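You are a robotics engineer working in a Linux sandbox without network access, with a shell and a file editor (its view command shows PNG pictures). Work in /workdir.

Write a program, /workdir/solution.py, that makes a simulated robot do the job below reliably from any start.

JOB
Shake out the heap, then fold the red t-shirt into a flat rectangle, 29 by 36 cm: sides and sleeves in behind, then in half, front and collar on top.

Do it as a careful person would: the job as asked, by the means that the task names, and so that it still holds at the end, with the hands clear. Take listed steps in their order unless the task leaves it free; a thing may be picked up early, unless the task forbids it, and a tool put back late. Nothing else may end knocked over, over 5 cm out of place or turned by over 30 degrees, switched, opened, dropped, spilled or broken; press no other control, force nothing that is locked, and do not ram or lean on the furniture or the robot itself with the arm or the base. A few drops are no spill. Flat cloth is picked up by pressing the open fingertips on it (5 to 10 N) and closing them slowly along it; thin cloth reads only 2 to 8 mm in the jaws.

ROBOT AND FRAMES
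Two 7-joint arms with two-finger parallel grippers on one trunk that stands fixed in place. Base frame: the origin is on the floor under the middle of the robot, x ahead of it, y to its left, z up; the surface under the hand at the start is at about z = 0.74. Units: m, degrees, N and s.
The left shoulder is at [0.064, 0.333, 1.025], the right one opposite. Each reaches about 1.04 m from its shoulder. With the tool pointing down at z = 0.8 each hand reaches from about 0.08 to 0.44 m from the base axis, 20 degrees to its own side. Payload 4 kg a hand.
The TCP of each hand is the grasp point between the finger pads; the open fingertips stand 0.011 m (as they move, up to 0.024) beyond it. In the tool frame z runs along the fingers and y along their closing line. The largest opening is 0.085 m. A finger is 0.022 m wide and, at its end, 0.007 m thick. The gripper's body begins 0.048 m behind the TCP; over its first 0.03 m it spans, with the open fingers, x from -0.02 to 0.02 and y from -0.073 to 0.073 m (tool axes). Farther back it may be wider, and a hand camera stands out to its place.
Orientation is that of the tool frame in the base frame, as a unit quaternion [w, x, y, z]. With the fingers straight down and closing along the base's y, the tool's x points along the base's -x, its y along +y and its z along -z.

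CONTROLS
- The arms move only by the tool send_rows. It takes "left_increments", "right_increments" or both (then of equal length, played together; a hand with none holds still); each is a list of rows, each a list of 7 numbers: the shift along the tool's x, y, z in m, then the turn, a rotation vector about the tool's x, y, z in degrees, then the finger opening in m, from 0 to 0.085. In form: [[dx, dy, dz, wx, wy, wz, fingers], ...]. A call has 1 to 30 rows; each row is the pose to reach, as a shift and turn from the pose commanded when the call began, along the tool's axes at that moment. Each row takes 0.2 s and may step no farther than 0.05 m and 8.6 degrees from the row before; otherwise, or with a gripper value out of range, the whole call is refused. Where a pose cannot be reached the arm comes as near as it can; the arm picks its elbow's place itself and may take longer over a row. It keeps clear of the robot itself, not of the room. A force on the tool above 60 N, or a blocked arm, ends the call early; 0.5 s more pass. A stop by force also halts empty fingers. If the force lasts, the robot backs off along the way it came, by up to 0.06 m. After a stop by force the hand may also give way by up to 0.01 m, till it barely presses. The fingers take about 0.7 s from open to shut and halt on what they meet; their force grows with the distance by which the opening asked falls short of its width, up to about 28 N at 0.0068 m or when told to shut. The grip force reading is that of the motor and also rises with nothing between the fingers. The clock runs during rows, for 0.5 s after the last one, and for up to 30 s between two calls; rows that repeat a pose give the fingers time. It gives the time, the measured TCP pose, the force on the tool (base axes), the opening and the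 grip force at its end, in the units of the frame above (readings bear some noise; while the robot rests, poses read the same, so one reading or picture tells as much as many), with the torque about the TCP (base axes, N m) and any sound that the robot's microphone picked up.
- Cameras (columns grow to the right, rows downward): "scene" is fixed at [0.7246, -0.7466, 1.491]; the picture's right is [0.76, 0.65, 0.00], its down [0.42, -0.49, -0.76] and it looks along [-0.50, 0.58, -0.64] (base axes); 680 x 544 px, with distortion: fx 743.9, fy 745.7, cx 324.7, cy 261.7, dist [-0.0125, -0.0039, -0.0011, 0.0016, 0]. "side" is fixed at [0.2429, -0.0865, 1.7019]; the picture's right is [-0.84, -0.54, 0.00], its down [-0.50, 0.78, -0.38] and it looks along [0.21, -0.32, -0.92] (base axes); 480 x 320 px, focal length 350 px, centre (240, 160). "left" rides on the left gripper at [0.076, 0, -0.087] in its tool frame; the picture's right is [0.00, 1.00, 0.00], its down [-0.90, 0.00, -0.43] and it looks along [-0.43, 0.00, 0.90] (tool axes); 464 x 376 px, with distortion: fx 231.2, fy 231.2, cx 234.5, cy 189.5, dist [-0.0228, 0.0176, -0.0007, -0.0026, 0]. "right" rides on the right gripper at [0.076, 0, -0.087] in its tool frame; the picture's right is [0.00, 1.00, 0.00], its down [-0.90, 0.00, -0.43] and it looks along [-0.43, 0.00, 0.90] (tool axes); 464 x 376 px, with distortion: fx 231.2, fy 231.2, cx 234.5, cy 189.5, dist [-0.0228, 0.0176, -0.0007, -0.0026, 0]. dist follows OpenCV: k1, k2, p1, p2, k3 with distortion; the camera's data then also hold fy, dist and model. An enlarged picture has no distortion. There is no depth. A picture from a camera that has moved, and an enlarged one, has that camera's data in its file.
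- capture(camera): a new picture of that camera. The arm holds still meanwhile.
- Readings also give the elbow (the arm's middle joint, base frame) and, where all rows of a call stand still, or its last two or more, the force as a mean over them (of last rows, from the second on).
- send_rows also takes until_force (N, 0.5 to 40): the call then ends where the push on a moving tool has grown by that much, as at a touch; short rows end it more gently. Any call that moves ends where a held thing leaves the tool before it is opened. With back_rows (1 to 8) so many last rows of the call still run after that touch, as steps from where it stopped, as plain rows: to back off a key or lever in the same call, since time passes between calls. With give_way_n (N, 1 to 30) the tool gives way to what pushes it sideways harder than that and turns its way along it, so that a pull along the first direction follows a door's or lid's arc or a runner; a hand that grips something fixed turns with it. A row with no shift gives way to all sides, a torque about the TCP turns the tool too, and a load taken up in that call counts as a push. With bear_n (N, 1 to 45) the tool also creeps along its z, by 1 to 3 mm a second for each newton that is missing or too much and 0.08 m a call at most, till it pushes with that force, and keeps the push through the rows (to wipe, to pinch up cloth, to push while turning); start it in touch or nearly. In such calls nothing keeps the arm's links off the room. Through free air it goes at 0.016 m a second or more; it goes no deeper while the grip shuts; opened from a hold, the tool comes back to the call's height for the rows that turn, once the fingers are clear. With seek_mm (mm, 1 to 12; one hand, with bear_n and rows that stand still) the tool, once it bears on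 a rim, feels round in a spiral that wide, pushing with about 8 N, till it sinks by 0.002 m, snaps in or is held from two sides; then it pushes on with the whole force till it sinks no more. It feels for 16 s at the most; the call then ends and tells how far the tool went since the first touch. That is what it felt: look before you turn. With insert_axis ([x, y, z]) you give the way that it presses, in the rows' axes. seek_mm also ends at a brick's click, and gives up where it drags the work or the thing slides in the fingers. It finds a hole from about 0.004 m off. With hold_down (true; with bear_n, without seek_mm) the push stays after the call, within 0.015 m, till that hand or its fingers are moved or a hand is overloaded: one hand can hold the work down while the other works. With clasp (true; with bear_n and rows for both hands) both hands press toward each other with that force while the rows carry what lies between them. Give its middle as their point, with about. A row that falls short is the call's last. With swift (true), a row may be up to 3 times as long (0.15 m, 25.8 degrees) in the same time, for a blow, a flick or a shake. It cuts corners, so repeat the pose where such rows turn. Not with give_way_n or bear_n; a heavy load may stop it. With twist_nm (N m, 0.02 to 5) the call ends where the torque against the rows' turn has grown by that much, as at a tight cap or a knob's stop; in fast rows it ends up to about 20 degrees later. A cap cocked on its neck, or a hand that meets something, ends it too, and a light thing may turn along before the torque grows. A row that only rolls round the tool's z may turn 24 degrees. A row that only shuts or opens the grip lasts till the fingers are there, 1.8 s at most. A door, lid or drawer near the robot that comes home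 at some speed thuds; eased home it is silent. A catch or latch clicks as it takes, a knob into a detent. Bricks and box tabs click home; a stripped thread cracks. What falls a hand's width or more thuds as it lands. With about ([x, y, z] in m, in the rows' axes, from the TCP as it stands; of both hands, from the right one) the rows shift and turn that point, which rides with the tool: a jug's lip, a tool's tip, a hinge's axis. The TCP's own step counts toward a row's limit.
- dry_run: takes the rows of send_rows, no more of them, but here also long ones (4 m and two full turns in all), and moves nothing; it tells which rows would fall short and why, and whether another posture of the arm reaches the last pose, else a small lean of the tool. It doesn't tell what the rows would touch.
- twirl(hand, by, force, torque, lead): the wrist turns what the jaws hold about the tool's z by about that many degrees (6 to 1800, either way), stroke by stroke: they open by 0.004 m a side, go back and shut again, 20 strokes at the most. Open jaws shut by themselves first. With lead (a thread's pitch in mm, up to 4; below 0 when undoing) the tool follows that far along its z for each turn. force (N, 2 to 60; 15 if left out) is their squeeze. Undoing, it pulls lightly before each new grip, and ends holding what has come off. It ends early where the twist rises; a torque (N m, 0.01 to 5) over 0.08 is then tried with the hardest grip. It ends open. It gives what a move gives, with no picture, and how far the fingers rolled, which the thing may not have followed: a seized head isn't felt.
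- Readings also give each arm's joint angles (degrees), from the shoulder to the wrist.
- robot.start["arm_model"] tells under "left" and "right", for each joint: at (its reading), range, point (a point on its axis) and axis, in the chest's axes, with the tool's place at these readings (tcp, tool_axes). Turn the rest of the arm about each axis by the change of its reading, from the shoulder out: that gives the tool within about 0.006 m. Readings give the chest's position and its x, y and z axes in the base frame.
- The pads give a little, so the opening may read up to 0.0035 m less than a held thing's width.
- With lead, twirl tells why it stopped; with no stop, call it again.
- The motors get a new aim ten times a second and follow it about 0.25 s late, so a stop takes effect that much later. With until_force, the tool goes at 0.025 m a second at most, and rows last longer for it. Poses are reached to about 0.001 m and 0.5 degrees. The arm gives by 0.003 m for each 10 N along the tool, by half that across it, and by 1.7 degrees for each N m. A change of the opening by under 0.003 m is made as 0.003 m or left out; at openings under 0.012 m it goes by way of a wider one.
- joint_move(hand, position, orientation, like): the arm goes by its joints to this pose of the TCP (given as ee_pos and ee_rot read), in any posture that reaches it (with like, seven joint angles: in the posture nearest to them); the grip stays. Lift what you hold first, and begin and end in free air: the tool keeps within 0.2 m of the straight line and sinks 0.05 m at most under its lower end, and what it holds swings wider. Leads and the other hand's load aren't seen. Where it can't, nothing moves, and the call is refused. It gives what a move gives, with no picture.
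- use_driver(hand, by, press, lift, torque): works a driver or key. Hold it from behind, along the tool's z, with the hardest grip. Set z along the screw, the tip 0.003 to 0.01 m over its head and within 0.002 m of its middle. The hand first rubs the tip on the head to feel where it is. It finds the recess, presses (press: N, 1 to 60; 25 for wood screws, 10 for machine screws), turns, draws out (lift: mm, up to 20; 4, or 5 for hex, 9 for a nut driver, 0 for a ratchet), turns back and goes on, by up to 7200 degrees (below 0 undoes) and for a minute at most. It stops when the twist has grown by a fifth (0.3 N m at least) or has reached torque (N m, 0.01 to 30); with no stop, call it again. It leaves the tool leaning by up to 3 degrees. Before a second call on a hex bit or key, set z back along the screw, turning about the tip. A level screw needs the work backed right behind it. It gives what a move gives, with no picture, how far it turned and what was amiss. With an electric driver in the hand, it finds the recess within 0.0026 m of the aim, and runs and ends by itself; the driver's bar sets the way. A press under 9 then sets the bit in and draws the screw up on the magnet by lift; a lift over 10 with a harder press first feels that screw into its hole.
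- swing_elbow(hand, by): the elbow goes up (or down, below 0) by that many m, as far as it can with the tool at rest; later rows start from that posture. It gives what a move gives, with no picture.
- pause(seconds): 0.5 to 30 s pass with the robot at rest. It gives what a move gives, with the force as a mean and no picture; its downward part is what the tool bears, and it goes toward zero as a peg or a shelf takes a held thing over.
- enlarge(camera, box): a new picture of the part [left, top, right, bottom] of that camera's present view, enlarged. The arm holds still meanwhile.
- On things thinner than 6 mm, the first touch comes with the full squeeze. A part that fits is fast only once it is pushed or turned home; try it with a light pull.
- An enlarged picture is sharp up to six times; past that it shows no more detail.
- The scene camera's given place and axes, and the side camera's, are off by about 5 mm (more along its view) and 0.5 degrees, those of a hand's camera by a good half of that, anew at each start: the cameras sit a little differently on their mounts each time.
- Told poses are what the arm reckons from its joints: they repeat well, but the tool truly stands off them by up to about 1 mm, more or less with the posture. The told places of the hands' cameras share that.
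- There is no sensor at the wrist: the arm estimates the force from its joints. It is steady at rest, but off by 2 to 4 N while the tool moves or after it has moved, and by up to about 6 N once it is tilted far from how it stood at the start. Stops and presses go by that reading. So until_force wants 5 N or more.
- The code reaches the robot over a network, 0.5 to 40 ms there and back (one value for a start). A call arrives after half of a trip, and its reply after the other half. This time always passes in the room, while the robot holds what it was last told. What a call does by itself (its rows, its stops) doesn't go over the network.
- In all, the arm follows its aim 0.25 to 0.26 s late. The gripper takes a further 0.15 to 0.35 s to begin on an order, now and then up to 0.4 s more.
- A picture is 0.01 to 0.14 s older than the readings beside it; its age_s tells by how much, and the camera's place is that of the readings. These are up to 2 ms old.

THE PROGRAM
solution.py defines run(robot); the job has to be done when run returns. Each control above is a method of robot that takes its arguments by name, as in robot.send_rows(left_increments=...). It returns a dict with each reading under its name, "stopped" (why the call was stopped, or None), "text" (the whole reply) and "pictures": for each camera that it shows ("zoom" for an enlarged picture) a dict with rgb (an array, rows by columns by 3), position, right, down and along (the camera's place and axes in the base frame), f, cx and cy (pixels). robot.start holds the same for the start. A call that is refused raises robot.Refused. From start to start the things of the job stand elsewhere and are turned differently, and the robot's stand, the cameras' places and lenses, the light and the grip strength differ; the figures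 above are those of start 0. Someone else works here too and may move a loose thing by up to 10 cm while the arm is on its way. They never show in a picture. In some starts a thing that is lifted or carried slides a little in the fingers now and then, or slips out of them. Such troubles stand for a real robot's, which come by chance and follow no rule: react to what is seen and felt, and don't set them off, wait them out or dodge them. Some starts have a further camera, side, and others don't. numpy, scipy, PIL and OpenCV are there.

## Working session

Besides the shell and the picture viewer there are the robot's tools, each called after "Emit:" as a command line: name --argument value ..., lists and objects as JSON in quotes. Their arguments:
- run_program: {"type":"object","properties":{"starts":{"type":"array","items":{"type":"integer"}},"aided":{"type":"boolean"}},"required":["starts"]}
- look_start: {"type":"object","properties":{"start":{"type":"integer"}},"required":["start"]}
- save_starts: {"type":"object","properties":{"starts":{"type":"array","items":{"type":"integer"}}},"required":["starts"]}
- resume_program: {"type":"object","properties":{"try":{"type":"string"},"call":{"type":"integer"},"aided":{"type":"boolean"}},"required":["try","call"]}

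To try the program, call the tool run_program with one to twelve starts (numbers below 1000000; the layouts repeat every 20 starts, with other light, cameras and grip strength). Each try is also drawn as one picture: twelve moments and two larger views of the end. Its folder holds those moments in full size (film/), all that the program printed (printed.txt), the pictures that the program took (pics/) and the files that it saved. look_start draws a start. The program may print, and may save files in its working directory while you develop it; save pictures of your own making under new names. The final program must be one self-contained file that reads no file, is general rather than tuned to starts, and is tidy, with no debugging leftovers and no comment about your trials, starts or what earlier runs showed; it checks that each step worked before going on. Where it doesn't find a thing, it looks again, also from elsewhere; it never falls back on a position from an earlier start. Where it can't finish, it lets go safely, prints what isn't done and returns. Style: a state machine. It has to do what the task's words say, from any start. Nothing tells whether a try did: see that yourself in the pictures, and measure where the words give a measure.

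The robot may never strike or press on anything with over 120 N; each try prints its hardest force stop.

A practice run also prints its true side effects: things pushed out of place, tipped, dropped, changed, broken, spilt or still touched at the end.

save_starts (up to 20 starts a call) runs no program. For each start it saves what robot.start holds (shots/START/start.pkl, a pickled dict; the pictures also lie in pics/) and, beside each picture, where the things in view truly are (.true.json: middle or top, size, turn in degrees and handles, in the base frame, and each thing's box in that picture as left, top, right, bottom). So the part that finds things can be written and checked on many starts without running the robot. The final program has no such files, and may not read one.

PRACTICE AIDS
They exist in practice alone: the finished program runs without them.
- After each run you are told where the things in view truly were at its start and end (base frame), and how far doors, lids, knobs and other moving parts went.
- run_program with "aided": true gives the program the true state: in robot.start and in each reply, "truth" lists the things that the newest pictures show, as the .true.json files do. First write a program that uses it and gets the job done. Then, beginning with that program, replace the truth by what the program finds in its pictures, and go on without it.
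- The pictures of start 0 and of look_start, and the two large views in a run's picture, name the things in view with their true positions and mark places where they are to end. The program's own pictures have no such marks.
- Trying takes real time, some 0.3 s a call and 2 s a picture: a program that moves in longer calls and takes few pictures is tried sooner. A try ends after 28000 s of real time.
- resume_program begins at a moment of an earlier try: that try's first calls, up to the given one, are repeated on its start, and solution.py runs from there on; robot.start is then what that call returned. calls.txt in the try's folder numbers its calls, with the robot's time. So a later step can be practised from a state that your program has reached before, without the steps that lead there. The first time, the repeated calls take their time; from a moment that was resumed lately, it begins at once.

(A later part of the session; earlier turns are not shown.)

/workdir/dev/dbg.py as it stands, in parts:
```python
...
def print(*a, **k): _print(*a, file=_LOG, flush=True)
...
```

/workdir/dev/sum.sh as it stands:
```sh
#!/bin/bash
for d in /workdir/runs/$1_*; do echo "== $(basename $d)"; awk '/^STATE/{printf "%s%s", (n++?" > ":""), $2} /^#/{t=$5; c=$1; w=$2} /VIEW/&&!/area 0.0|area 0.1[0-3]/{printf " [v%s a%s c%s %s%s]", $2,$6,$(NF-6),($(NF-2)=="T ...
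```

```bash
cd /workdir && ls runs/025_start105 runs/026_start105; cat runs/025_start105/printed.txt | cut -c1-400 | head -40; cat runs/026_start105/printed.txt | cut -c1-400 | head -40; for r in 020 021 022 023; do bash dev/sum.sh $r 2>/dev/null | cut -c1-900; done
```

```text
runs/025_start105:
calls.txt
film
film.png
log.txt
pics
printed.txt
snap_001_left_survey.pkl
snap_002_right_survey.pkl
snap_003_right_shake_out.pkl
solution.py
top_01_shake_out.jpg
top_02_survey.jpg
top_03_shake_out.jpg

runs/026_start105:
calls.txt
film
film.png
now_left.jpg
now_right.jpg
now_scene.jpg
now_side.jpg
pics
printed.txt
solution.py
stopped in row 17 (left hand): the force on the tool passed its limit at 60 N (the readings are from after the stop); the commanded pose is now the measured one
t: 249.6
left_ee_pos: [0.47, 0.3262, 0.8993]
left_ee_rot: [0.048, 0.995, 0.026, 0.083]
left_force: [-1.0, -0.8, 0.7]
left_ft_torque: [0.17, -0.18, 0.01]
left_opening: 0.0043
left_gripper_force: 28.2
left_joint angles: [-2.4, 18.6, 2.3, 115.9, -11.3, 36.7, 10.1]
left_elbow: [0.194, 0.3409, 1.4229]
right_ee_pos: [0.3145, -0.326, 1.2839]
right_ee_rot: [0.007, 0.968, -0.037, 0.247]
right_force: [0.0, -2.3, 2.1]
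right_ft_torque: [0.32, -0.01, 0.12]
right_opening: 0.0853
right_gripper_force: 0.2
right_joint angles: [-2.3, -23.9, -3.1, 86.1, 0.9, 89.3, -4.9]
right_elbow: [-0.1111, -0.328, 1.409]
left joints allow a turn about the tool's z of: [240.0, -240.0]
right joints allow a turn about the tool's z of: [230.0, -240.0]
chest position: [0.0001, -0.0001, 1.0247]
chest axes: [[1.0, 0.0001, 0.0], [-0.0001, 1.0, 0.0001], [0.0, -0.0001, 1.0]]
stops so far: 1, the hardest at 60 N
stopped in row 17 (left hand): the force on the tool passed its limit at 60 N (the readings are from after the stop); the commanded pose is now the measured one
== 020_start81
 t367.2
== 021_start81
pat_flat > inspect t377.1
== 022_start81
pat_flat > inspect t375.7
== 023_start73
begin > sv > pick_up > rope > rope [v3 a0.140 c1.08 ] > tips > sv [v4 a0.215 c0.70 ] > shoulders > side [v5 a0.268 c1.23 ] > check_spread [v6 a0.279 c0.84 FH] > fold_first_side > fold_second_side [v7 a0.258 c0.50 H] > fold_in_half [v8 a0.183 c1.36 ] > pat_flat > inspect t276.7
== 023_start74
begin > sv > pick_up > rope > rope > rope > tips > sv [v5 a0.172 c0.97 ] > pick_up > rope > rope > rope > tips > sv [v9 a0.210 c1.13 ] > pick_up > rope > tips !short(#91 shake_and_lay/se17) !short(#92 shake_and_lay/se10) > sv [v11 a0.213 c0.74 ] > shoulders > side [v12 a0.272 c1.10 F] > check_spread [v13 a0.297 c0.56 FH] > fold_first_side > fold_second_side [v14 a0.260 c0.58 H] > fold_in_half [v15 a0.187 c1.04 ] > fold_in_half [v16 a0.187 c1.06 ] > pat_flat > inspect t445.9
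== 023_start75
begin > sv > pick_up > rope > rope > rope > rope > rope > tips > sv [v7 a0.263 c1.14 ] > pick_up > rope > rope > rope > tips > sv [v11 a0.174 c0.84 ] > pick_up > rope > rope > tips > sv [v14 a0.219 c0.30 ] > shoulders > side [v15 a0.294 c0.59 F] > check_spread [v16 a0.310 c0.62 FH] > fold_first_side > fold_second_side [v17 a0.268 c0.55 H] > fold_in_half [v18 a0.179 c1.19 ] > pat_flat > inspect t507.1
== 023_start78
begin > sv > pick_up > rope > rope > tips !SLIP(#25 shake_and_lay/se2 (left) > recover > rope > tips > sv [v5 a0.211 c0.81 ] > shoulders > side [v6 a0.269 c1.14 F] > check_spread [v7 a0.292 c0.66 FH] > fold_first_side > fold_second_side [v8 a0.257 c0.50 H] > fold_in_half [v9 a0.181 c1.22 ] > pat_flat > inspect t286.1
== 023_start92
begin > sv > pick_up > rope > rope > tips > sv [v4 a0.221 c0.31 ] > shoulders > side [v5 a0.276 c1.05 F] > check_spread [v6 a0.302 c1.00 F] > turn_by_cuff > check_spread [v7 a0.292 c0.85 H] > turn_by_seam > check_spread [v8 a0.287 c0.52 FH] > fold_first_side > fold_second_side [v9 a0.245 c0.60 H] > fold_in_half [v10 a0.180 c1.26 ] > pat_flat > inspect > start_afresh > sv > pick_up > rope > rope > tips > sv [v16 a0.183 c0.92 F] > pick_up > rope > rope > rope > tips > sv [v20 a0.180 c1.02 ] > pick_up > rope > rope > tips > sv [v23 a0.207 c0.61 ] > shoulders > side [v24 a0.259 c1.28 ] > check_spread [v25 a0.289 c0.52 FH] > fold_first_side > fold_second_side [v26 a0.258 c0.42 H] > fold_in_half [v27 a0.182 c1.14 ] > pat_flat > inspect t769.9
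== 023_start93
begin > sv > pick_up > rope > rope [v3 a0.151 c1.04 ] > tips > sv [v4 a0.217 c0.41 ] > shoulders > side [v5 a0.284 c1.01 F] > check_spread [v6 a0.304 c0.65 FH] > fold_first_side > fold_second_side [v7 a0.265 c0.53 H] > fold_in_half [v8 a0.180 c1.21 ] > pat_flat > inspect t267.6
== 023_start94
begin > sv > pick_up > rope > rope > tips > sv [v4 a0.188 c0.58 ] > shoulders > side [v5 a0.219 c1.07 F] > check_spread [v6 a0.288 c0.92 F] > turn_by_cuff > check_spread [v7 a0.304 c0.79 H] > turn_by_seam > check_spread [v8 a0.291 c0.60 FH] > fold_first_side > fold_second_side [v9 a0.264 c0.77 H] > fold_in_half [v10 a0.184 c1.14 ] > pat_flat > inspect t343.7
== 023_start95
begin > sv > pick_up > rope > rope > rope > tips > sv [v5 a0.184 c1.06 ] > pick_up > rope > tips > sv [v7 a0.210 c0.34 F] > shoulders > side [v8 a0.272 c0.94 ] > check_spread [v9 a0.263 c0.78 H] > turn_by_seam > check_spread [v10 a0.290 c0.46 FH] > fold_first_side > fold_second_side [v11 a0.263 c0.46 H] > fold_in_half [v12 a0.180 c1.05 ] > pat_flat > inspect t378.3
== 023_start96
begin > sv > pick_up > rope > tips > sv [v3 a0.161 c1.17 ] > pick_up > rope > rope > tips > sv [v6 a0.157 c1.02 ] > pick_up > rope > tips > sv [v8 a0.187 c1.29 ] > pick_up > rope > tips > sv [v10 a0.229 c0.33 F] > shoulders > side [v11 a0.297 c1.26 ] > check_spread [v12 a0.296 c1.14 H] > turn_by_cuff > check_spread [v13 a0.319 c0.72 FH] > fold_first_side > fold_second_side [v14 a0.248 c0.62 H] > fold_in_half [v15 a0.178 c1.13 ] > pat_flat > inspect t476.4
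== 023_start97
begin > sv > pick_up > start_afresh > sv > pick_up > rope > rope > tips > sv [v5 a0.223 c0.97 F] > shoulders > side [v6 a0.283 c1.13 H] > check_spread [v7 a0.297 c0.69 H] > turn_by_seam > check_spread [v8 a0.304 c0.55 FH] > fold_first_side > fold_second_side [v9 a0.268 c0.51 H] > fold_in_half [v10 a0.181 c1.21 ] > pat_flat > inspect t308.5
== 023_start98
begin > sv > pick_up > rope > rope > rope > tips > sv [v5 a0.186 c0.34 F] > shoulders > side [v6 a0.238 c1.10 ] > check_spread [v7 a0.300 c0.81 H] > turn_by_seam > check_spread [v8 a0.301 c0.42 FH] > fold_first_side > fold_second_side [v9 a0.262 c0.58 H] > fold_in_half [v10 a0.179 c1.12 ] > pat_flat > inspect t319.1
== 023_start99
begin > sv > pick_up > rope > rope > rope > rope > rope > tips > sv [v7 a0.208 c0.27 F] > shoulders > side [v8 a0.262 c1.21 ] > check_spread [v9 a0.300 c0.74 H] > turn_by_seam > check_spread [v10 a0.302 c0.63 FH] > fold_first_side > fold_second_side [v11 a0.267 c0.73 H] > fold_in_half [v12 a0.180 c1.18 ] > pat_flat > inspect t354.3
```

```bash
cd /workdir && cut -c1-260 runs/025_start105/log.txt; sed -n 150,420p runs/024_start105/calls.txt | awk '{printf "%s:%s:%s ", $1,$2,substr($4,1,2)}'
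```

```text
taken
STATE shake_out
   VIEW 1 call 0 area 0.099 rect [0.228 0.658] fill 0.66 collar 0.97 up 176 face False hem False
#1 pinch/se10 4.0s r32 t205.3 |r [ 0.469 -0.19   0.77 ] F[0,-1,1] o45.1 q[166,-50,133,110,53,44,37]
#2 pinch/se4 3.4s r23 t208.7 |r [ 0.47  -0.191  0.766] F[0,0,6] o4.3 q[166,-50,133,110,53,44,37]
#3 release/se1 2.0s r17 t210.7 |l [0.47  0.427 0.798] F[0,0,1] o34.8 q[-1,36,18,111,-18,36,17]
#4 release/se4 1.4s r10 t212.1 |l [0.471 0.427 0.859] F[-1,-1,1] o34.8 q[1,29,21,108,-14,45,13]
STATE shake_out
#5 shake_and_trail/se12 6.1s r44 t218.2 |l [0.251 0.682 1.199] F[-1,-1,1] o85.3 q[-10,-5,46,85,6,78,-5] |r [0.454 0.13  1.575] F[0,-2,0] o4.1 q[176,-16,92,48,48,53,-21]
   TEXT right hand out of reach, approached as far as the arm can: row 12 (row 12: joint 1 at its end (1 is at the shoulder); short by 0.069 m and 10.0 degrees)
STATE recover
#6 put_down/se9 2.6s r20 t220.8 |l [0.251 0.68  1.199] F[-1,-1,1] o85.3 q[-10,-5,46,85,7,79,-6] |r [0.547 0.034 1.016] F[0,-2,1] o4.1 q[175,-55,90,80,67,78,-42]
   TEXT right hand out of reach, approached as far as the arm can: row 7 (row 7: joint 1 at its end (1 is at the shoulder); short by 0.03 m and 3.0 degrees)
#7 release/se1 1.3s r9 t222.1 |l [0.251 0.68  1.199] F[-1,-1,1] o35.1 q[-10,-5,46,85,7,79,-6] |r [0.547 0.034 1.017] F[-1,-2,1] o35.1 q[175,-55,90,80,67,78,-42]
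#8 release/se4 1.3s r9 t223.4 |l [0.25 0.68 1.26] F[-1,-1,1] o35.1 q[-11,-2,48,72,3,90,-2] |r [0.547 0.033 1.067] F[0,-1,0] o35.1 q[175,-49,93,74,59,79,-36]
   TEXT right hand out of reach, approached as far as the arm can: row 4 (row 4: joint 1 at its end (1 is at the shoulder); short by 0.01 m and 0.0 degrees)
STATE survey
#9 withdraw/se9 2.7s r2 t226.1 |l [0.359 0.139 1.378] F[-1,-2,2] o85.3 q[22,-2,-25,52,19,105,-30] |r [ 0.36  -0.181  1.378] F[-1,-2,0] o85.3 q[121,-15,45,57,42,113,-43]
#10 withdraw/jo0 5.8s r4 t231.9 |r [ 0.359 -0.18   1.38 ] F[0,-1,1] o85.3 q[5,-6,-26,55,9,103,-20]
   VIEW 2 call 12 area 0.050 rect [0.189 0.359] fill 0.74 collar 1.15 up 43 face True hem False
STATE pick_up
#13 pinch/se10 2.8s r9 t234.7 |l [0.566 0.185 0.772] F[-1,0,3] o45.6 q[12,48,-7,89,7,44,-64] |r [ 0.248 -0.68   1.2  ] F[0,-1,0] o85.3 q[-20,-5,37,85,5,78,-4]
#14 pinch/se4 3.0s r34 t237.7 |l [0.568 0.184 0.772] F[0,-1,8] o10.8 q[12,48,-7,88,7,44,-64]
STATE shake_out
#15 shake_and_trail/se12 3.1s r41 t240.8 |l [ 0.452 -0.161  1.636] F[0,-1,0] o8.4 q[33,13,-33,38,22,43,-9] |r [ 0.251 -0.68   1.2  ] F[0,-1,0] o85.3 q[-20,-4,37,85,5,78,-4]
#16 shake/se6 2.6s r30 t243.4 |l [ 0.452 -0.159  1.636] F[0,0,1] o8.4 q[36,12,-27,39,17,41,-7]
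#17 shake_and_trail/se17 4.9s r60 t248.3 |l [0.471 0.43  0.802] F[-1,-1,1] o6.7 q[-10,35,6,110,-6,35,6] |r [ 0.329 -0.25   1.299] F[-2,-1,1] o85.3 q[2,-21,-10,82,-1,89,-4]
   VIEW 3 call 18 area 0.083 rect [0.231 0.512] fill 0.70 collar 0.68 up -11 face False hem False
#19 pinch/se9 2.5s r30 t250.8 |r [ 0.527 -0.028  0.771] F[1,0,1] o45.1 q[24,52,-16,82,17,48,48]
#20 pinch/se4 6.1s r60 t256.9 |r [ 0.528 -0.028  0.767] F[-1,0,7] o4.9 q[24,52,-16,82,17,48,48]
#21 release/se1 2.1s r21 t259.0 |l [0.471 0.431 0.801] F[0,-2,0] o34.8 q[-10,35,6,110,-6,35,6]
#22 release/se4 1.3s r13 t260.3 |l [0.471 0.431 0.862] F[-1,-2,0] o34.8 q[-9,29,7,106,-5,45,5]
150:412.4:jo 151:412.5:ca 152:412.5:ca 153:415.3:se 154:421.5:se 155:424.4:se 156:427.1:se 157:431.7:se 158:431.7:ca 159:433.9:se 160:435.2:se 161:438.6:se 162:444.7:se 163:448.4:se 164:451.1:se 165:455.8:se 166:455.8:ca 167:459.2:se 168:465.3:se 169:467.4:se 170:468.7:se 171:471.9:se 172:474.6:se 173:479.4:se 174:479.5:ca 175:482.6:se 176:485.6:se 177:487.6:se 178:489.0:se 179:492.1:se 180:494.8:se 181:499.3:se 182:499.3:ca 183:502.3:se 184:505.8:se 185:508.7:se 186:510.8:sw 187:512.4:se 188:514.9:se 189:515.7:se 190:518.4:se 191:523.7:se 192:525.8:se 193:527.5:se 194:531.4:se 195:535.4:jo 196:535.4:ca 197:535.5:ca 198:538.3:se 199:544.4:se 200:547.6:se 201:550.5:se 202:555.3:se 203:555.3:ca 204:556.7:se 205:558.1:se 206:561.1:se 207:564.0:se 208:567.0:se 209:569.8:se 210:574.7:se 211:574.7:ca 212:578.0:se 213:581.5:se 214:582.8:se 215:584.2:se 216:587.4:se 217:590.0:se 218:594.6:se 219:594.7:ca 220:597.3:se 221:600.4:se 222:603.1:se 223:606.4:sw 224:607.8:se 225:610.8:se 226:611.5:se 227:614.8:se 228:619.5:se 229:621.4:se 230:622.9:se 231:627.2:se 232:627.2:ca 233:627.2:ca 234:630.4:se 235:636.5:se 236:639.7:se 237:642.6:se 238:647.4:se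 239:647.4:ca 240:652.2:se 241:655.1:se 242:657.2:se 243:658.5:se 244:663.0:se 245:665.4:se 246:666.8:se 247:668.9:se 248:672.2:se 249:678.2:jo 250:678.3:ca 251:678.3:ca 252:681.0:se 253:684.1:se 254:687.1:se 255:690.0:se 256:694.2:se 257:694.2:ca 258:696.8:se 259:699.4:se 260:700.5:se 261:702.0:se 262:705.6:se 263:708.4:se 264:713.0:se 265:713.0:ca 266:717.2:se 267:720.9:se 268:723.0:se 269:724.3:se 270:727.5:se 271:731.0:se 272:735.9:se 273:735.9:ca 274:739.6:se 275:742.6:se 276:744.7:se 277:746.4:sw 278:748.0:se 279:750.9:se 280:751.6:se 281:754.6:se 282:759.8:se 283:761.9:se 284:763.2:se 285:767.4:se 286:771.0:jo 287:771.0:ca 288:771.1:ca 289:774.3:se 290:780.4:se 291:782.4:se 292:783.8:sw 293:786.3:se 294:790.1:se 295:795.4:se 296:797.5:se 297:798.8:se 298:803.0:se 299:803.0:ca 300:803.1:ca 301:807.7:se 302:813.9:se 303:817.3:se 304:820.5:sw 305:822.7:se 306:824.6:se 307:827.3:se 308:833.9:se 309:836.0:se 310:837.4:se 311:840.9:se 312:840.9:ca 313:841.0:ca 314:844.4:se 315:850.5:se 316:851.9:se 317:854.0:se 318:855.5:se 319:858.7:se 320:864.3:se 321:866.4:se 322:867.7:se 323:872.5:se 324:876.1:jo 325:876.2:ca 326:876.2:ca 327:879.4:se 328:882.7:se 329:884.1:se 330:885.7:se 331:887.5:se 332:890.5:se 333:895.3:se 334:896.6:se 335:898.1:se 336:902.9:se 337:902.9:ca 338:902.9:ca 339:907.3:se 340:913.4:se 341:915.5:se 342:917.8:se 343:919.5:se 344:922.5:se 345:927.3:se 346:928.7:se 347:930.0:se 348:934.5:se 349:934.5:ca 350:934.5:ca 351:938.0:se 352:944.1:se 353:948.0:se 354:949.3:se 355:950.6:se 356:954.4:se 357:954.5:ca 358:954.5:ca 359:960.4:se 360:962.8:se 361:967.3:se 362:968.6:se 363:970.0:se 364:976.1:se 365:981.5:jo 366:981.5:ca 367:981.6:ca 368:984.5:se 369:986.4:se 370:987.4:se 371:989.1:se 372:990.0:se 373:991.8:se 374:992.7:se 375:994.5:se 376:995.4:se 377:997.6:se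 378:998.6:se 379:1000.3:se 380:1001.3:se 381:1003.0:se 382:1003.9:se 383:1005.6:se 384:1006.6:se 385:1009.9:se 386:1010.0:ca 387:1010.0:ca 
```

```bash
cd /workdir && grep -h -E "limit at|blocked" runs/0{1[4-9],2[0-3]}_*/log.txt | cut -c1-140 | sort | uniq -c | sort -rn | head -20; echo; for f in runs/0{1[6-9],2[0-3]}_*/log.txt; do grep -H -B1 -E "limit at|blocked" $f | cut -c1-300; done | head -40
```

```text
      2    STOP stopped in row 8 (left hand): the arm was blocked (hand on the other arm); the commanded pose is now the measu

runs/017_start46/log.txt-#75 pinch/se11 3.0s r3 t190.4 |l [ 0.34  -0.014  0.997] F[0,0,2] o45.3 q[42,13,-11,102,4,52,-14] |r [ 0.35  -0.114  1.001] F[1,-3,-2] o44.7 q[65,3,40,115,-16,54,85]
runs/017_start46/log.txt:   STOP stopped in row 8 (left hand): the arm was blocked (hand on the other arm); the commanded pose is now the measu
runs/017_start47/log.txt-#96 pinch/se11 5.6s r5 t256.3 |l [0.344 0.051 0.992] F[1,-2,1] o45.1 q[19,11,-28,108,6,53,-4] |r [ 0.361 -0.062  0.995] F[-1,-2,4] o45.1 q[54,9,20,108,-12,54,70]
runs/017_start47/log.txt:   STOP stopped in row 8 (left hand): the arm was blocked (hand on the other arm); the commanded pose is now the measu
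```

```bash
cd /workdir && cat > /tmp/wind.py <<'E'
import glob,re,sys,numpy as np
rows=[]
for f in sorted(glob.glob('/workdir/runs/01[5-9]_*/log.txt')+glob.glob('/workdir/runs/02[0-3]_*/log.txt')):
    st=''
    prev={}
    for l in open(f):
        if l.startswith('STATE'): st=l.split()[1]
        if l.startswith('#'):
            c,w=l.split()[:2]
            for h,p,q in re.findall(r'\|([lr]) \[([^\]]*)\] F\S+ o\S+ q\[([^\]]*)\]',l):
                q=np.array(eval(q)); p=np.array(p.split(),float)
                rows.append((f.split('/')[-2],c,st,w,h,p,q,prev.get(h)))
                prev[h]=(w,p,q)
print(len(rows))
import collections
# first passes of |q1|>80
for r in rows:
    f,c,st,w,h,p,q,pv=r
    if abs(q[0])>85 and (pv is None or abs(pv[2][0])<=85):
        print(f,c,st,w,h,p,q.tolist(),'<-',pv and (pv[0],pv[1].tolist(),pv[2].tolist()))
E
python3 /tmp/wind.py | cut -c1-230 | tail -60
```

```text
017_start51 #38 survey withdraw/se10 l [0.36  0.14  1.379] [96, -4, 40, 53, 26, 107, -35] <- ('release/se4', [0.753, 0.375, 0.841], [7, 69, 46, 34, -42, 87, -73])
017_start53 #68 check_spread withdraw/se11 l [0.358 0.142 1.378] [87, -5, 32, 54, 25, 106, -34] <- ('release/se4', [0.913, 0.247, 0.842], [13, 70, 26, 32, -25, 51, 91])
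017_start53 #81 check_spread withdraw/se11 l [0.358 0.144 1.378] [87, -5, 32, 55, 25, 106, -35] <- ('release/se4', [0.91, 0.24, 0.839], [14, 70, 26, 33, -25, 50, 90])
017_start53 #94 check_spread withdraw/se11 l [0.359 0.142 1.381] [88, -4, 33, 53, 25, 106, -34] <- ('release/se4', [0.914, 0.237, 0.842], [14, 68, 23, 38, -22, 44, 91])
017_start54 #30 survey withdraw/se10 r [ 0.361 -0.179  1.379] [109, -12, 43, 56, 35, 110, -38] <- ('release/se4', [0.755, -0.418, 0.845], [6, 68, 52, 39, -48, 84, -66])
017_start54 #98 fold_second_side pinch/se9 r [ 0.41  -0.302  0.771] [149, -44, 133, 126, 59, 36, 30] <- ('withdraw/se10', [0.361, -0.18, 1.379], [62, -7, 16, 56, 20, 105, -28])
017_start55 #46 survey withdraw/se10 r [ 0.361 -0.179  1.38 ] [90, -9, 34, 56, 28, 107, -33] <- ('release/se4', [0.749, -0.416, 0.839], [3, 68, 44, 34, -40, 86, -70])
017_start55 #83 check_spread withdraw/se11 l [0.362 0.139 1.381] [89, -4, 36, 52, 24, 107, -33] <- ('release/se4', [0.911, 0.238, 0.842], [14, 70, 25, 33, -24, 50, 90])
017_start55 #95 check_spread withdraw/se11 l [0.36  0.142 1.381] [86, -4, 32, 53, 24, 107, -33] <- ('release/se4', [0.909, 0.247, 0.839], [13, 70, 24, 34, -24, 50, 91])
017_start57 #41 shake_out pinch/se9 r [ 0.467 -0.216  0.77 ] [156, -56, 120, 112, 63, 53, 30] <- ('shake_and_trail/se17', [0.329, -0.251, 1.298], [69, -24, 16, 83, 27, 96, -36])
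017_start57 #75 lay_by_tips shake_and_lay/se17 r [ 0.75  -0.393  0.779] [162, -72, 138, 40, 40, 77, -98] <- ('shake/se6', [0.47, -0.395, 1.34], [36, -28, 26, 98, 24, 48, -103])
018_start62 #31 survey withdraw/se10 r [ 0.363 -0.179  1.381] [99, -10, 40, 55, 30, 108, -34] <- ('release/se4', [0.75, -0.38, 0.839], [8, 68, 48, 36, -44, 86, -71])
018_start63 #31 survey withdraw/se10 r [ 0.36 -0.18  1.38] [104, -11, 41, 57, 34, 109, -37] <- ('release/se4', [0.752, -0.403, 0.842], [6, 70, 51, 34, -47, 88, -70])
018_start63 #68 check_spread withdraw/se11 l [0.361 0.141 1.381] [86, -4, 32, 53, 24, 106, -34] <- ('release/se4', [0.918, 0.237, 0.837], [12, 69, 21, 38, -24, 43, 93])
018_start64 #30 survey withdraw/se10 l [0.358 0.142 1.379] [91, -5, 35, 54, 25, 106, -35] <- ('release/se4', [0.752, 0.372, 0.842], [7, 68, 44, 34, -40, 86, -74])
018_start64 #68 check_spread withdraw/se11 l [0.359 0.138 1.379] [89, -4, 34, 53, 24, 106, -34] <- ('release/se4', [0.921, 0.237, 0.84], [12, 69, 21, 36, -25, 44, 93])
018_start66 #27 lay_by_tips shake_and_lay/se17 r [ 0.754 -0.416  0.782] [161, -73, 138, 37, 41, 78, -96] <- ('shake/se6', [0.47, -0.414, 1.341], [38, -28, 30, 96, 22, 49, -99])
018_start68 #27 lay_by_tips shake_and_lay/se17 r [ 0.752 -0.418  0.782] [160, -74, 134, 38, 45, 79, -97] <- ('shake/se6', [0.47, -0.413, 1.34], [42, -30, 30, 96, 25, 50, -101])
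018_start69 #27 lay_by_tips shake_and_lay/se17 r [ 0.754 -0.417  0.781] [160, -74, 136, 37, 42, 79, -95] <- ('shake/se6', [0.471, -0.413, 1.34], [39, -28, 30, 96, 23, 50, -100])
018_start71 #23 shake_out shake_and_trail/se17 r [0.449 0.159 1.64 ] [96, 19, 89, 41, -58, 50, 22] <- ('shake_and_lay/se5', [0.486, -0.476, 0.926], [25, 42, 77, 102, -48, 72, 3])
018_start71 #41 survey withdraw/se10 r [ 0.358 -0.18   1.38 ] [103, 28, 146, 56, -44, 117, 21] <- ('release/se4', [0.748, -0.401, 0.838], [11, 80, 94, 36, -87, 101, -64])
018_start71 #70 survey withdraw/se10 r [ 0.362 -0.179  1.38 ] [102, -10, 41, 56, 31, 109, -35] <- ('release/se4', [0.752, -0.394, 0.841], [6, 69, 49, 34, -45, 87, -71])
018_start72 #104 fold_in_half pinch/se12 r [0.486 0.316 0.768] [-102, -72, -131, 53, -42, 46, -15] <- ('withdraw/se8', [0.364, -0.181, 1.381], [-32, -8, -49, 53, -1, 103, -11])
018_start76 #25 shake_out shake_and_trail/se17 r [ 0.329 -0.25   1.301] [112, 33, 160, 83, -37, 106, 40] <- ('shake_and_trail/se10', [0.25, -0.679, 1.199], [36, 14, 120, 86, -19, 82, 20])
018_start77 #17 shake_out shake_and_trail/se11 r [0.45  0.16  1.639] [-93, -22, -91, 38, -67, 53, 24] <- ('shake_and_lay/se4', [0.47, -0.366, 1.341], [-10, -22, 2, 97, -14, 46, 107])
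018_start77 #29 shake_out pinch/se12 r [0.614 0.085 0.771] [-129, -80, -104, 37, -73, 89, -54] <- ('shake_and_trail/se17', [0.33, -0.251, 1.3], [-56, -29, -24, 82, -31, 98, 28])
018_start77 #64 survey withdraw/se10 r [ 0.362 -0.181  1.38 ] [92, -9, 36, 56, 28, 108, -34] <- ('release/se4', [0.754, -0.373, 0.842], [7, 69, 46, 34, -42, 86, -73])
018_start77 #84 survey withdraw/se10 r [ 0.361 -0.183  1.382] [106, -11, 43, 56, 34, 110, -37] <- ('release/se4', [0.746, -0.413, 0.838], [6, 69, 53, 36, -48, 87, -68])
019_start80 #31 survey withdraw/se10 r [ 0.361 -0.181  1.38 ] [99, -11, 38, 57, 31, 108, -36] <- ('release/se4', [0.755, -0.386, 0.844], [6, 70, 48, 31, -44, 89, -73])
019_start81 #75 survey withdraw/se10 l [0.362 0.139 1.38 ] [86, -3, 33, 52, 23, 107, -32] <- ('release/se4', [0.753, 0.364, 0.841], [7, 68, 42, 34, -39, 86, -75])
019_start83 #31 survey withdraw/se10 r [ 0.362 -0.18   1.381] [94, -9, 37, 56, 29, 108, -34] <- ('release/se4', [0.753, -0.379, 0.842], [7, 69, 47, 34, -43, 87, -73])
019_start84 #28 lay_by_tips shake_and_lay/se17 r [ 0.752 -0.414  0.78 ] [160, -73, 137, 38, 42, 78, -96] <- ('shake/se6', [0.47, -0.413, 1.34], [40, -29, 30, 96, 24, 49, -100])
019_start84 #157 shake_out shake_and_trail/se17 r [ 0.33  -0.251  1.301] [113, 33, 160, 83, -37, 106, 40] <- ('shake_and_trail/se11', [0.252, -0.681, 1.201], [36, 14, 119, 85, -18, 82, 20])
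019_start84 #170 survey withdraw/se10 l [0.362 0.141 1.38 ] [98, -5, 42, 53, 26, 107, -35] <- ('release/se4', [0.752, 0.374, 0.842], [8, 68, 47, 35, -43, 86, -73])
019_start86 #30 survey withdraw/se10 r [ 0.362 -0.179  1.381] [101, -10, 41, 56, 31, 109, -35] <- ('release/se4', [0.748, -0.416, 0.838], [5, 69, 50, 36, -46, 86, -68])
019_start87 #31 survey withdraw/se10 r [ 0.362 -0.18   1.381] [105, -11, 42, 56, 33, 109, -37] <- ('release/se4', [0.753, -0.416, 0.843], [4, 70, 51, 33, -47, 88, -69])
019_start88 #31 survey withdraw/se10 r [ 0.359 -0.18   1.38 ] [102, -11, 40, 57, 33, 109, -37] <- ('release/se4', [0.752, -0.416, 0.843], [4, 69, 50, 33, -45, 88, -70])
019_start88 #80 fold_in_half pinch/se12 r [0.49  0.306 0.768] [-103, -71, -134, 56, -39, 43, -15] <- ('withdraw/se8', [0.364, -0.18, 1.38], [-31, -9, -49, 54, -1, 103, -12])
019_start89 #48 survey withdraw/se10 r [ 0.363 -0.177  1.381] [92, -8, 37, 55, 27, 108, -32] <- ('release/se4', [0.751, -0.376, 0.84], [7, 68, 45, 36, -42, 85, -72])
019_start89 #68 survey withdraw/se10 l [0.362 0.138 1.381] [96, -4, 41, 52, 25, 107, -34] <- ('release/se4', [0.75, 0.377, 0.841], [7, 68, 46, 35, -42, 86, -72])
019_start89 #107 survey withdraw/se10 l [0.36  0.142 1.378] [96, -5, 40, 54, 26, 107, -35] <- ('release/se4', [0.751, 0.378, 0.842], [7, 68, 47, 35, -43, 86, -73])
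019_start91 #27 lay_by_tips shake_and_lay/se17 l [0.752 0.375 0.78 ] [163, -73, 135, 39, 44, 78, -100] <- ('shake/se6', [0.47, 0.374, 1.339], [46, -29, 26, 98, 34, 52, -114])
019_start91 #68 check_spread withdraw/se11 l [0.358 0.139 1.377] [86, -4, 31, 54, 25, 106, -34] <- ('release/se4', [0.913, 0.228, 0.843], [14, 68, 20, 38, -18, 43, 88])
023_start73 #28 lay_by_tips shake_and_lay/se17 r [ 0.755 -0.414  0.783] [161, -73, 137, 37, 42, 78, -95] <- ('shake/se6', [0.47, -0.413, 1.339], [38, -28, 29, 96, 23, 49, -99])
023_start74 #82 shake_out shake_and_trail/se16 r [ 0.472 -0.595  0.798] [120, -48, 141, 97, 38, 49, -29] <- ('shake/se6', [0.456, 0.163, 1.634], [70, 11, 29, 39, -13, 42, 6])
023_start74 #96 survey withdraw/se10 r [ 0.361 -0.179  1.38 ] [107, 26, 142, 56, -39, 114, 17] <- ('release/se4', [0.748, -0.416, 0.839], [9, 77, 86, 35, -79, 98, -64])
023_start75 #55 survey withdraw/se10 r [ 0.361 -0.18   1.381] [103, -11, 42, 56, 32, 109, -36] <- ('release/se4', [0.752, -0.387, 0.841], [7, 69, 51, 34, -46, 88, -71])
023_start78 #27 shake_out shake_and_trail/se12 r [0.448 0.161 1.641] [-94, -20, -96, 37, -63, 52, 22] <- ('shake_and_lay/se1', [0.47, -0.403, 1.339], [-6, -21, 11, 97, -16, 47, 113])
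023_start92 #31 survey withdraw/se10 r [ 0.36 -0.18  1.38] [103, -11, 41, 56, 32, 109, -36] <- ('release/se4', [0.752, -0.395, 0.842], [6, 69, 49, 34, -45, 87, -71])
023_start92 #161 survey withdraw/se10 r [ 0.361 -0.179  1.382] [98, -9, 39, 55, 30, 109, -35] <- ('release/se4', [0.751, -0.389, 0.84], [7, 69, 49, 35, -45, 87, -71])
023_start92 #198 survey withdraw/se10 r [ 0.361 -0.182  1.381] [101, -11, 40, 56, 32, 109, -36] <- ('release/se4', [0.748, -0.381, 0.841], [8, 68, 49, 37, -45, 86, -71])
023_start93 #30 survey withdraw/se10 r [ 0.36  -0.182  1.38 ] [106, -12, 41, 56, 34, 110, -38] <- ('release/se4', [0.755, -0.417, 0.842], [6, 68, 53, 39, -49, 84, -66])
023_start94 #32 survey withdraw/se10 r [ 0.361 -0.179  1.38 ] [105, -11, 42, 56, 33, 109, -37] <- ('release/se4', [0.754, -0.405, 0.842], [5, 70, 51, 33, -47, 88, -70])
023_start95 #60 survey withdraw/se10 r [ 0.361 -0.181  1.379] [101, 28, 146, 56, -45, 117, 21] <- ('release/se4', [0.749, -0.392, 0.84], [8, 70, 53, 36, -48, 88, 110])
023_start96 #47 lay_by_tips shake_and_lay/se17 r [ 0.753 -0.417  0.782] [160, -74, 135, 37, 44, 79, -96] <- ('shake/se6', [0.47, -0.415, 1.34], [41, -30, 31, 96, 25, 50, -100])
023_start96 #86 lay_by_tips shake_and_lay/se17 r [ 0.753 -0.412  0.783] [160, -74, 135, 38, 43, 78, -96] <- ('shake/se6', [0.471, -0.411, 1.339], [40, -29, 29, 97, 24, 50, -101])
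023_start96 #151 fold_in_half pinch/se12 r [0.5   0.304 0.767] [-104, -72, -132, 54, -42, 44, -13] <- ('withdraw/se8', [0.361, -0.179, 1.38], [-32, -9, -49, 54, -2, 103, -12])
023_start98 #39 survey withdraw/se10 r [ 0.362 -0.181  1.383] [97, -9, 40, 55, 29, 109, -34] <- ('release/se4', [0.754, -0.375, 0.842], [7, 69, 48, 34, -44, 87, -73])
023_start99 #55 survey withdraw/se10 r [ 0.361 -0.182  1.38 ] [102, -11, 40, 56, 32, 109, -36] <- ('release/se4', [0.752, -0.4, 0.841], [6, 69, 49, 34, -45, 87, -71])
023_start99 #116 fold_in_half pinch/se13 r [0.505 0.326 0.769] [-105, -74, -131, 47, -41, 48, -17] <- ('withdraw/se8', [0.362, -0.179, 1.38], [-31, -9, -50, 54, -1, 103, -12])
```

```bash
cd /workdir && cat >> /tmp/wind.py <<'E'
print('---- watch -> pinch')
out=[]
for r in rows:
    f,c,st,w,h,p,q,pv=r
    if st=='shake_out' and w.startswith('pinch') and pv and pv[0].startswith('shake_and_trail') and abs(pv[1][2]-1.3)<0.01 and p[2]<0.8:
        out.append((h,pv[2][0],pv[2][2],q[0],q[2],f,c,p))
print(len(out))
for h in 'lr':
    o=sorted([x for x in out if x[0]==h],key=lambda x:x[1])
    print(h,len(o),'watch q1 pct',np.percentile([x[1] for x in o],[0,5,25,50,75,95,100]))
    for x in o:
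        if abs(x[1])>35 or abs(x[2])>40 or abs(x[3])>70: print('  ',x)
print('---- lift top')
for h in 'lr':
    o=[r for r in rows if r[4]==h and r[3].startswith('shake_and_trail') and r[5][2]>1.55]
    print(h,len(o),np.percentile([r[6][0] for r in o],[0,5,25,50,75,95,100]),np.percentile([r[6][2] for r in o],[0,5,25,50,75,95,100]))
print('---- trail end')
for h in 'lr':
    o=[r for r in rows if r[4]==h and r[3].startswith('shake_and_trail') and r[5][2]<0.85]
    print(h,len(o),np.percentile([r[6][0] for r in o],[0,5,25,50,75,95,100]),np.percentile([r[6][2] for r in o],[0,5,25,50,75,95,100]))
E
python3 /tmp/wind.py | sed -n '/---- watch/,$p' | cut -c1-200
```

```text
---- watch -> pinch
244
l 112 watch q1 pct [-36.   -4.    0.    2.   12.   53.6 109. ]
   ('l', np.int64(-36), np.int64(-40), np.int64(2), np.int64(-46), '018_start71', '#27', array([0.481, 0.097, 0.771]))
   ('l', np.int64(36), np.int64(-9), np.int64(24), np.int64(-4), '015_start27', '#153', array([0.514, 0.1  , 0.771]))
   ('l', np.int64(37), np.int64(-9), np.int64(25), np.int64(1), '016_start38', '#68', array([0.632, 0.071, 0.771]))
   ('l', np.int64(37), np.int64(-8), np.int64(38), np.int64(0), '016_start39', '#56', array([0.358, 0.096, 0.77 ]))
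   ('l', np.int64(38), np.int64(-8), np.int64(34), np.int64(2), '015_start27', '#58', array([0.411, 0.109, 0.771]))
   ('l', np.int64(42), np.int64(-6), np.int64(23), np.int64(-4), '015_start35', '#85', array([0.5  , 0.114, 0.771]))
   ('l', np.int64(50), np.int64(0), np.int64(30), np.int64(11), '015_start28', '#56', array([0.544, 0.124, 0.771]))
   ('l', np.int64(58), np.int64(5), np.int64(32), np.int64(8), '023_start78', '#31', array([0.467, 0.117, 0.77 ]))
   ('l', np.int64(61), np.int64(8), np.int64(32), np.int64(8), '023_start75', '#109', array([0.488, 0.107, 0.771]))
   ('l', np.int64(65), np.int64(9), np.int64(46), np.int64(-2), '015_start27', '#137', array([ 0.535, -0.214,  0.771]))
   ('l', np.int64(70), np.int64(12), np.int64(61), np.int64(10), '018_start77', '#23', array([ 0.408, -0.193,  0.771]))
   ('l', np.int64(73), np.int64(14), np.int64(34), np.int64(9), '017_start50', '#75', array([0.579, 0.035, 0.77 ]))
   ('l', np.int64(109), np.int64(152), np.int64(65), np.int64(71), '015_start31', '#56', array([0.515, 0.071, 0.771]))
r 132 watch q1 pct [-5.600e+01  1.000e-01  2.000e+00  2.000e+00  1.250e+01  4.705e+01
  1.130e+02]
   ('r', np.int64(-56), np.int64(-24), np.int64(-129), np.int64(-104), '018_start77', '#29', array([0.614, 0.085, 0.771]))
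   ('r', np.int64(-51), np.int64(-24), np.int64(-7), np.int64(-40), '018_start77', '#45', array([ 0.531, -0.184,  0.772]))
   ('r', np.int64(43), np.int64(7), np.int64(26), np.int64(20), '015_start29', '#31', array([ 0.371, -0.269,  0.771]))
   ('r', np.int64(52), np.int64(11), np.int64(27), np.int64(20), '015_start31', '#78', array([ 0.554, -0.198,  0.771]))
   ('r', np.int64(52), np.int64(11), np.int64(26), np.int64(20), '015_start35', '#77', array([ 0.517, -0.219,  0.77 ]))
   ('r', np.int64(55), np.int64(11), np.int64(33), np.int64(17), '017_start56', '#66', array([ 0.514, -0.148,  0.77 ]))
   ('r', np.int64(62), np.int64(14), np.int64(153), np.int64(125), '015_start31', '#134', array([ 0.507, -0.259,  0.771]))
   ('r', np.int64(69), np.int64(16), np.int64(156), np.int64(120), '017_start57', '#41', array([ 0.467, -0.216,  0.77 ]))
   ('r', np.int64(112), np.int64(160), np.int64(49), np.int64(86), '018_start76', '#27', array([ 0.514, -0.284,  0.77 ]))
   ('r', np.int64(113), np.int64(160), np.int64(57), np.int64(92), '019_start84', '#159', array([ 0.478, -0.243,  0.77 ]))
---- lift top
l 145 [-94.   23.2  27.   31.   38.   58.8  79. ] [-81.  -55.8 -48.  -39.  -24.   10.8  45. ]
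r 118 [-94.    25.85  35.    40.5   44.    60.15 175.  ] [-96.   -50.   -29.5  -20.   -14.    14.15  92.  ]
---- trail end
l 144 [-154.   -10.    -8.    -8.    -6.    10.7   18. ] [-106.      6.      8.      9.     10.25   35.7    48.  ]
r 114 [-47.   -19.35 -17.   -14.5  -10.25  -3.3  135.  ] [-23.    21.3   26.    30.    37.    51.05 165.  ]
```

```bash
cd /workdir && grep -l TRUTH runs/*/log.txt | tail -12; for f in $(grep -l TRUTH runs/*/log.txt | tail -8); do echo == $f; grep -E "TRUTH|VIEW|STATE" $f | grep -B2 -A0 -E "STATE fold_first|STATE fold_second|STATE fold_in|STATE inspect" | cut -c1-220 | tail -12; done | tail -70; ls shots | head -30; python3 -c "
import json,glob
f=sorted(glob.glob('/workdir/shots/*/pics/*scene*.true.json'))[0]
print(open(f).read()[:2500])"
```

```text
runs/023_start73/log.txt
runs/023_start74/log.txt
runs/023_start75/log.txt
runs/023_start78/log.txt
runs/023_start92/log.txt
runs/023_start93/log.txt
runs/023_start94/log.txt
runs/023_start95/log.txt
runs/023_start96/log.txt
runs/023_start97/log.txt
runs/023_start98/log.txt
runs/023_start99/log.txt
   VIEW 8 call 86 area 0.291 rect [0.56  0.662] fill 0.78 collar 0.60 up 92 face True hem True
STATE fold_first_side
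STATE fold_second_side
   TRUTH [[0.684, -0.324, 0.747], [0.392, -0.311, 0.742], [0.288, 0.195, 0.741], [0.555, 0.216, 0.753]] neck [0.613, 0.34, 0.742] open 0.75 top 0.772
   VIEW 9 call 98 area 0.264 rect [0.486 0.685] fill 0.79 collar 0.77 up 87 face False hem True
STATE fold_in_half
--
   TRUTH [[0.663, -0.318, 0.746], [0.513, -0.3, 0.75], [0.647, -0.222, 0.749], [0.553, -0.253, 0.76]] neck [0.584, -0.364, 0.742] open 0.3 top 0.79
   VIEW 11 call 116 area 0.098 rect [0.301 0.355] fill 0.92 collar 1.37 up 9 face True hem False
STATE inspect
== runs/023_start95/log.txt
   TRUTH [[0.478, -0.36, 0.742], [0.825, -0.323, 0.749], [0.715, 0.214, 0.748], [0.318, 0.154, 0.746]] neck [0.665, 0.31, 0.742] open 0.83 top 0.768
   VIEW 10 call 104 area 0.290 rect [0.571 0.677] fill 0.75 collar 0.46 up 95 face True hem True
STATE fold_first_side
STATE fold_second_side
   TRUTH [[0.672, -0.324, 0.753], [0.388, -0.311, 0.742], [0.282, 0.212, 0.741], [0.543, 0.203, 0.756]] neck [0.621, 0.336, 0.742] open 0.75 top 0.768
   VIEW 11 call 116 area 0.263 rect [0.494 0.689] fill 0.77 collar 0.46 up 87 face False hem True
STATE fold_in_half
--
   TRUTH [[0.647, -0.317, 0.746], [0.529, -0.305, 0.749], [0.648, -0.2, 0.745], [0.541, -0.233, 0.753]] neck [0.58, -0.355, 0.742] open 0.29 top 0.79
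   VIEW 13 call 133 area 0.093 rect [0.287 0.354] fill 0.92 collar 1.32 up 9 face True hem False
STATE inspect
== runs/023_start96/log.txt
   TRUTH [[0.555, -0.412, 0.742], [0.916, -0.282, 0.747], [0.918, 0.259, 0.761], [0.262, 0.064, 0.744]] neck [0.591, 0.226, 0.742] open 0.91 top 0.773
   VIEW 13 call 130 area 0.319 rect [0.638 0.711] fill 0.70 collar 0.72 up 106 face True hem True
STATE fold_first_side
STATE fold_second_side
   TRUTH [[0.652, -0.323, 0.753], [0.437, -0.333, 0.742], [0.294, 0.193, 0.741], [0.539, 0.221, 0.757]] neck [0.612, 0.332, 0.742] open 0.72 top 0.773
   VIEW 14 call 142 area 0.248 rect [0.481 0.68 ] fill 0.76 collar 0.62 up 87 face False hem True
STATE fold_in_half
--
   TRUTH [[0.638, -0.316, 0.746], [0.495, -0.328, 0.748], [0.639, -0.218, 0.748], [0.547, -0.279, 0.751]] neck [0.607, -0.385, 0.742] open 0.29 top 0.788
   VIEW 16 call 159 area 0.096 rect [0.293 0.358] fill 0.91 collar 0.99 up -96 face True hem False
STATE inspect
== runs/023_start97/log.txt
   TRUTH [[0.421, -0.301, 0.742], [0.849, -0.319, 0.758], [0.717, 0.227, 0.748], [0.33, 0.246, 0.743]] neck [0.692, 0.359, 0.742] open 0.88 top 0.769
   VIEW 8 call 78 area 0.304 rect [0.562 0.688] fill 0.79 collar 0.55 up 88 face True hem True
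STATE fold_first_side
STATE fold_second_side
   TRUTH [[0.673, -0.332, 0.759], [0.378, -0.325, 0.742], [0.273, 0.215, 0.741], [0.551, 0.209, 0.748]] neck [0.625, 0.339, 0.742] open 0.77 top 0.766
   VIEW 9 call 90 area 0.268 rect [0.504 0.694] fill 0.77 collar 0.51 up 87 face False hem True
STATE fold_in_half
--
   TRUTH [[0.657, -0.326, 0.75], [0.571, -0.309, 0.752], [0.669, -0.267, 0.751], [0.556, -0.274, 0.756]] neck [0.606, -0.39, 0.742] open 0.29 top 0.777
   VIEW 11 call 107 area 0.096 rect [0.275 0.371] fill 0.94 collar 1.33 up -169 face True hem False
STATE inspect
== runs/023_start98/log.txt
   TRUTH [[0.415, -0.33, 0.742], [0.84, -0.342, 0.746], [0.724, 0.203, 0.749], [0.313, 0.209, 0.744]] neck [0.673, 0.331, 0.742] open 0.89 top 0.764
   VIEW 8 call 79 area 0.301 rect [0.566 0.672] fill 0.79 collar 0.42 up 89 face True hem True
STATE fold_first_side
STATE fold_second_side
   TRUTH [[0.673, -0.324, 0.747], [0.388, -0.318, 0.742], [0.276, 0.211, 0.742], [0.557, 0.199, 0.763]] neck [0.621, 0.343, 0.742] open 0.77 top 0.765
   VIEW 9 call 91 area 0.262 rect [0.493 0.682] fill 0.78 collar 0.58 up 87 face False hem True
STATE fold_in_half
--
   TRUTH [[0.662, -0.317, 0.745], [0.554, -0.302, 0.749], [0.644, -0.23, 0.745], [0.556, -0.249, 0.755]] neck [0.599, -0.363, 0.742] open 0.29 top 0.784
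   VIEW 11 call 108 area 0.095 rect [0.287 0.354] fill 0.93 collar 1.41 up -169 face True hem False
STATE inspect
== runs/023_start99/log.txt
   TRUTH [[0.443, -0.328, 0.742], [0.831, -0.312, 0.75], [0.717, 0.217, 0.75], [0.315, 0.191, 0.745]] neck [0.67, 0.321, 0.742] open 0.86 top 0.768
   VIEW 10 call 95 area 0.302 rect [0.569 0.681] fill 0.78 collar 0.63 up 91 face True hem True
STATE fold_first_side
STATE fold_second_side
   TRUTH [[0.683, -0.308, 0.747], [0.398, -0.314, 0.742], [0.285, 0.208, 0.743], [0.551, 0.218, 0.754]] neck [0.616, 0.342, 0.742] open 0.77 top 0.767
   VIEW 11 call 107 area 0.267 rect [0.485 0.693] fill 0.79 collar 0.73 up 88 face False hem True
STATE fold_in_half
--
   TRUTH [[0.669, -0.302, 0.746], [0.574, -0.289, 0.752], [0.62, -0.188, 0.745], [0.569, -0.246, 0.757]] neck [0.622, -0.348, 0.742] open 0.28 top 0.786
   VIEW 13 call 124 area 0.096 rect [0.285 0.356] fill 0.94 collar 1.42 up 75 face True hem False
STATE inspect
0
1
10
11
12
13
14
15
16
17
18
19
2
3
4
5
6
7
8
9
{"time_s": 0.0, "things": [{"name": "red work t-shirt", "centre": [0.445, -0.25, 0.782], "corners": [[0.34, -0.186, 0.761], [0.374, -0.39, 0.743], [0.567, -0.312, 0.745], [0.509, -0.162, 0.794]], "top_z": 0.871, "own_corners": [[0.333, -0.259, 0.743], [0.462, -0.227, 0.741], [0.352, -0.373, 0.741], [0.373, -0.188, 0.741]], "lies_open": 0.13, "neck": [0.571, -0.281, 0.743], "box": [293, 323, 520, 531]}]}
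```

```bash
cd /workdir && cat >> /tmp/wind.py <<'E'
print('---- half')
for r in rows:
    f,c,st,w,h,p,q,pv=r
    if st=='fold_in_half' and w.startswith('pinch') and pv and pv[0].startswith('withdraw') and f[:3]>='018':
        if h=='r' or abs(pv[2][0])>40 or abs(pv[2][2])>40: print(f,c,h,pv[0],pv[2][[0,2]].tolist(),'->',p,q.tolist())
print('---- look q')
for h in 'lr':
    o=[r for r in rows if r[4]==h and r[3].startswith('withdraw/se') and r[5][2]>1.35 and r[0][:3]>='018']
    q=np.array([r[6] for r in o])
    old=(abs(q[:,::2])>[65,60,100,100]).any(1); new=(abs(q[:,::2])>[45,45,100,100]).any(1)
    print(h,len(o),old.sum(),new.sum())
    o=[r for r in rows if r[4]==h and r[3].startswith('withdraw/jo') and r[0][:3]>='018']
    q=np.array([r[6] for r in o]); print(q.min(0),q.max(0))
E
python3 /tmp/wind.py | sed -n '/---- half/,$p' | cut -c1-200
```

```text
---- half
018_start67 #102 r withdraw/se8 [-22, -42] -> [0.503 0.335 0.771] [52, 77, -41, 34, 61, 64, -58]
018_start69 #105 r withdraw/se8 [-26, -45] -> [0.492 0.307 0.771] [47, 71, -40, 53, 64, 54, -64]
018_start72 #104 r withdraw/se8 [-32, -49] -> [0.486 0.316 0.768] [-102, -72, -131, 53, -42, 46, -15]
018_start76 #117 r withdraw/se8 [-19, -42] -> [ 0.723 -0.312  0.771] [-12, 58, -22, 70, 18, 43, 17]
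019_start80 #80 r withdraw/se9 [-27, -46] -> [0.485 0.314 0.77 ] [48, 72, -41, 52, 65, 55, -64]
019_start81 #124 r withdraw/se8 [-30, -48] -> [0.496 0.312 0.768] [48, 71, -39, 52, 67, 54, -67]
019_start82 #124 r withdraw/se9 [-29, -47] -> [0.495 0.314 0.767] [48, 72, -41, 52, 69, 55, -69]
019_start83 #80 r withdraw/se9 [-32, -49] -> [0.511 0.323 0.769] [50, 77, -44, 37, 64, 63, -58]
019_start84 #116 r withdraw/se9 [-26, -46] -> [0.5   0.327 0.769] [51, 76, -43, 38, 63, 63, -59]
019_start84 #123 r withdraw/se10 [-25, -44] -> [0.502 0.332 0.768] [52, 77, -42, 35, 62, 64, -57]
019_start84 #130 r withdraw/se11 [-24, -45] -> [0.507 0.34  0.768] [53, 78, -41, 34, 65, 63, -60]
019_start85 #101 r withdraw/se9 [-26, -45] -> [0.505 0.319 0.769] [50, 75, -41, 40, 61, 62, -59]
019_start86 #79 r withdraw/se8 [-25, -45] -> [0.468 0.31  0.769] [48, 70, -40, 55, 65, 54, -67]
019_start87 #104 r withdraw/se8 [-27, -48] -> [0.489 0.311 0.769] [48, 71, -39, 54, 68, 54, -70]
019_start88 #80 r withdraw/se8 [-31, -49] -> [0.49  0.306 0.768] [-103, -71, -134, 56, -39, 43, -15]
019_start89 #157 r withdraw/se9 [-28, -46] -> [0.508 0.321 0.77 ] [50, 76, -43, 38, 63, 62, -58]
019_start90 #99 r withdraw/se8 [-30, -48] -> [0.51  0.303 0.769] [47, 74, -43, 44, 65, 61, -61]
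019_start91 #119 r withdraw/se8 [-26, -45] -> [0.511 0.316 0.771] [49, 75, -41, 41, 62, 61, -58]
023_start73 #80 r withdraw/se8 [-24, -46] -> [0.482 0.328 0.77 ] [52, 75, -41, 41, 63, 62, -62]
023_start74 #144 r withdraw/se9 [-26, -46] -> [0.51  0.319 0.769] [50, 76, -41, 39, 61, 62, -58]
023_start74 #151 r withdraw/se10 [-21, -44] -> [0.513 0.316 0.77 ] [50, 75, -39, 40, 59, 61, -58]
023_start75 #170 r withdraw/se9 [-22, -44] -> [0.5   0.317 0.77 ] [50, 74, -38, 42, 60, 60, -60]
023_start78 #90 r withdraw/se8 [-28, -47] -> [0.492 0.304 0.767] [48, 73, -41, 48, 64, 60, -64]
023_start92 #104 l withdraw/se8 [2, -42] -> [0.712 0.318 0.772] [-12, 56, -19, 74, 14, 40, 20]
023_start92 #104 r withdraw/se8 [-21, -43] -> [0.485 0.311 0.768] [49, 70, -38, 54, 67, 53, -70]
023_start92 #277 l withdraw/se8 [-9, -48] -> [0.688 0.329 0.77 ] [-15, 55, -23, 79, 20, 38, 14]
023_start92 #277 r withdraw/se8 [-27, -45] -> [0.469 0.313 0.768] [48, 71, -41, 54, 66, 55, -67]
023_start93 #79 r withdraw/se8 [-26, -44] -> [0.485 0.324 0.769] [49, 72, -41, 51, 69, 55, -69]
023_start94 #107 r withdraw/se8 [-27, -46] -> [0.506 0.328 0.769] [51, 77, -42, 36, 63, 63, -58]
023_start95 #125 r withdraw/se9 [-32, -49] -> [0.512 0.323 0.769] [50, 77, -44, 37, 64, 63, -58]
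023_start96 #151 r withdraw/se8 [-32, -49] -> [0.5   0.304 0.767] [-104, -72, -132, 54, -42, 44, -13]
023_start97 #99 r withdraw/se9 [-27, -45] -> [0.501 0.308 0.768] [47, 72, -40, 53, 69, 55, -68]
023_start98 #100 r withdraw/se8 [-30, -46] -> [0.495 0.32  0.768] [49, 73, -42, 50, 69, 56, -68]
023_start99 #116 r withdraw/se8 [-31, -50] -> [0.505 0.326 0.769] [-105, -74, -131, 47, -41, 48, -17]
---- look q
l 327 35 144
[ -1  -2 -46  51  16 104 -30] [ 24  -2 -22  52  18 106 -28]
r 327 65 148
[  0  -7 -30  54   8 102 -21] [  8  -6 -24  55  10 104 -19]
```

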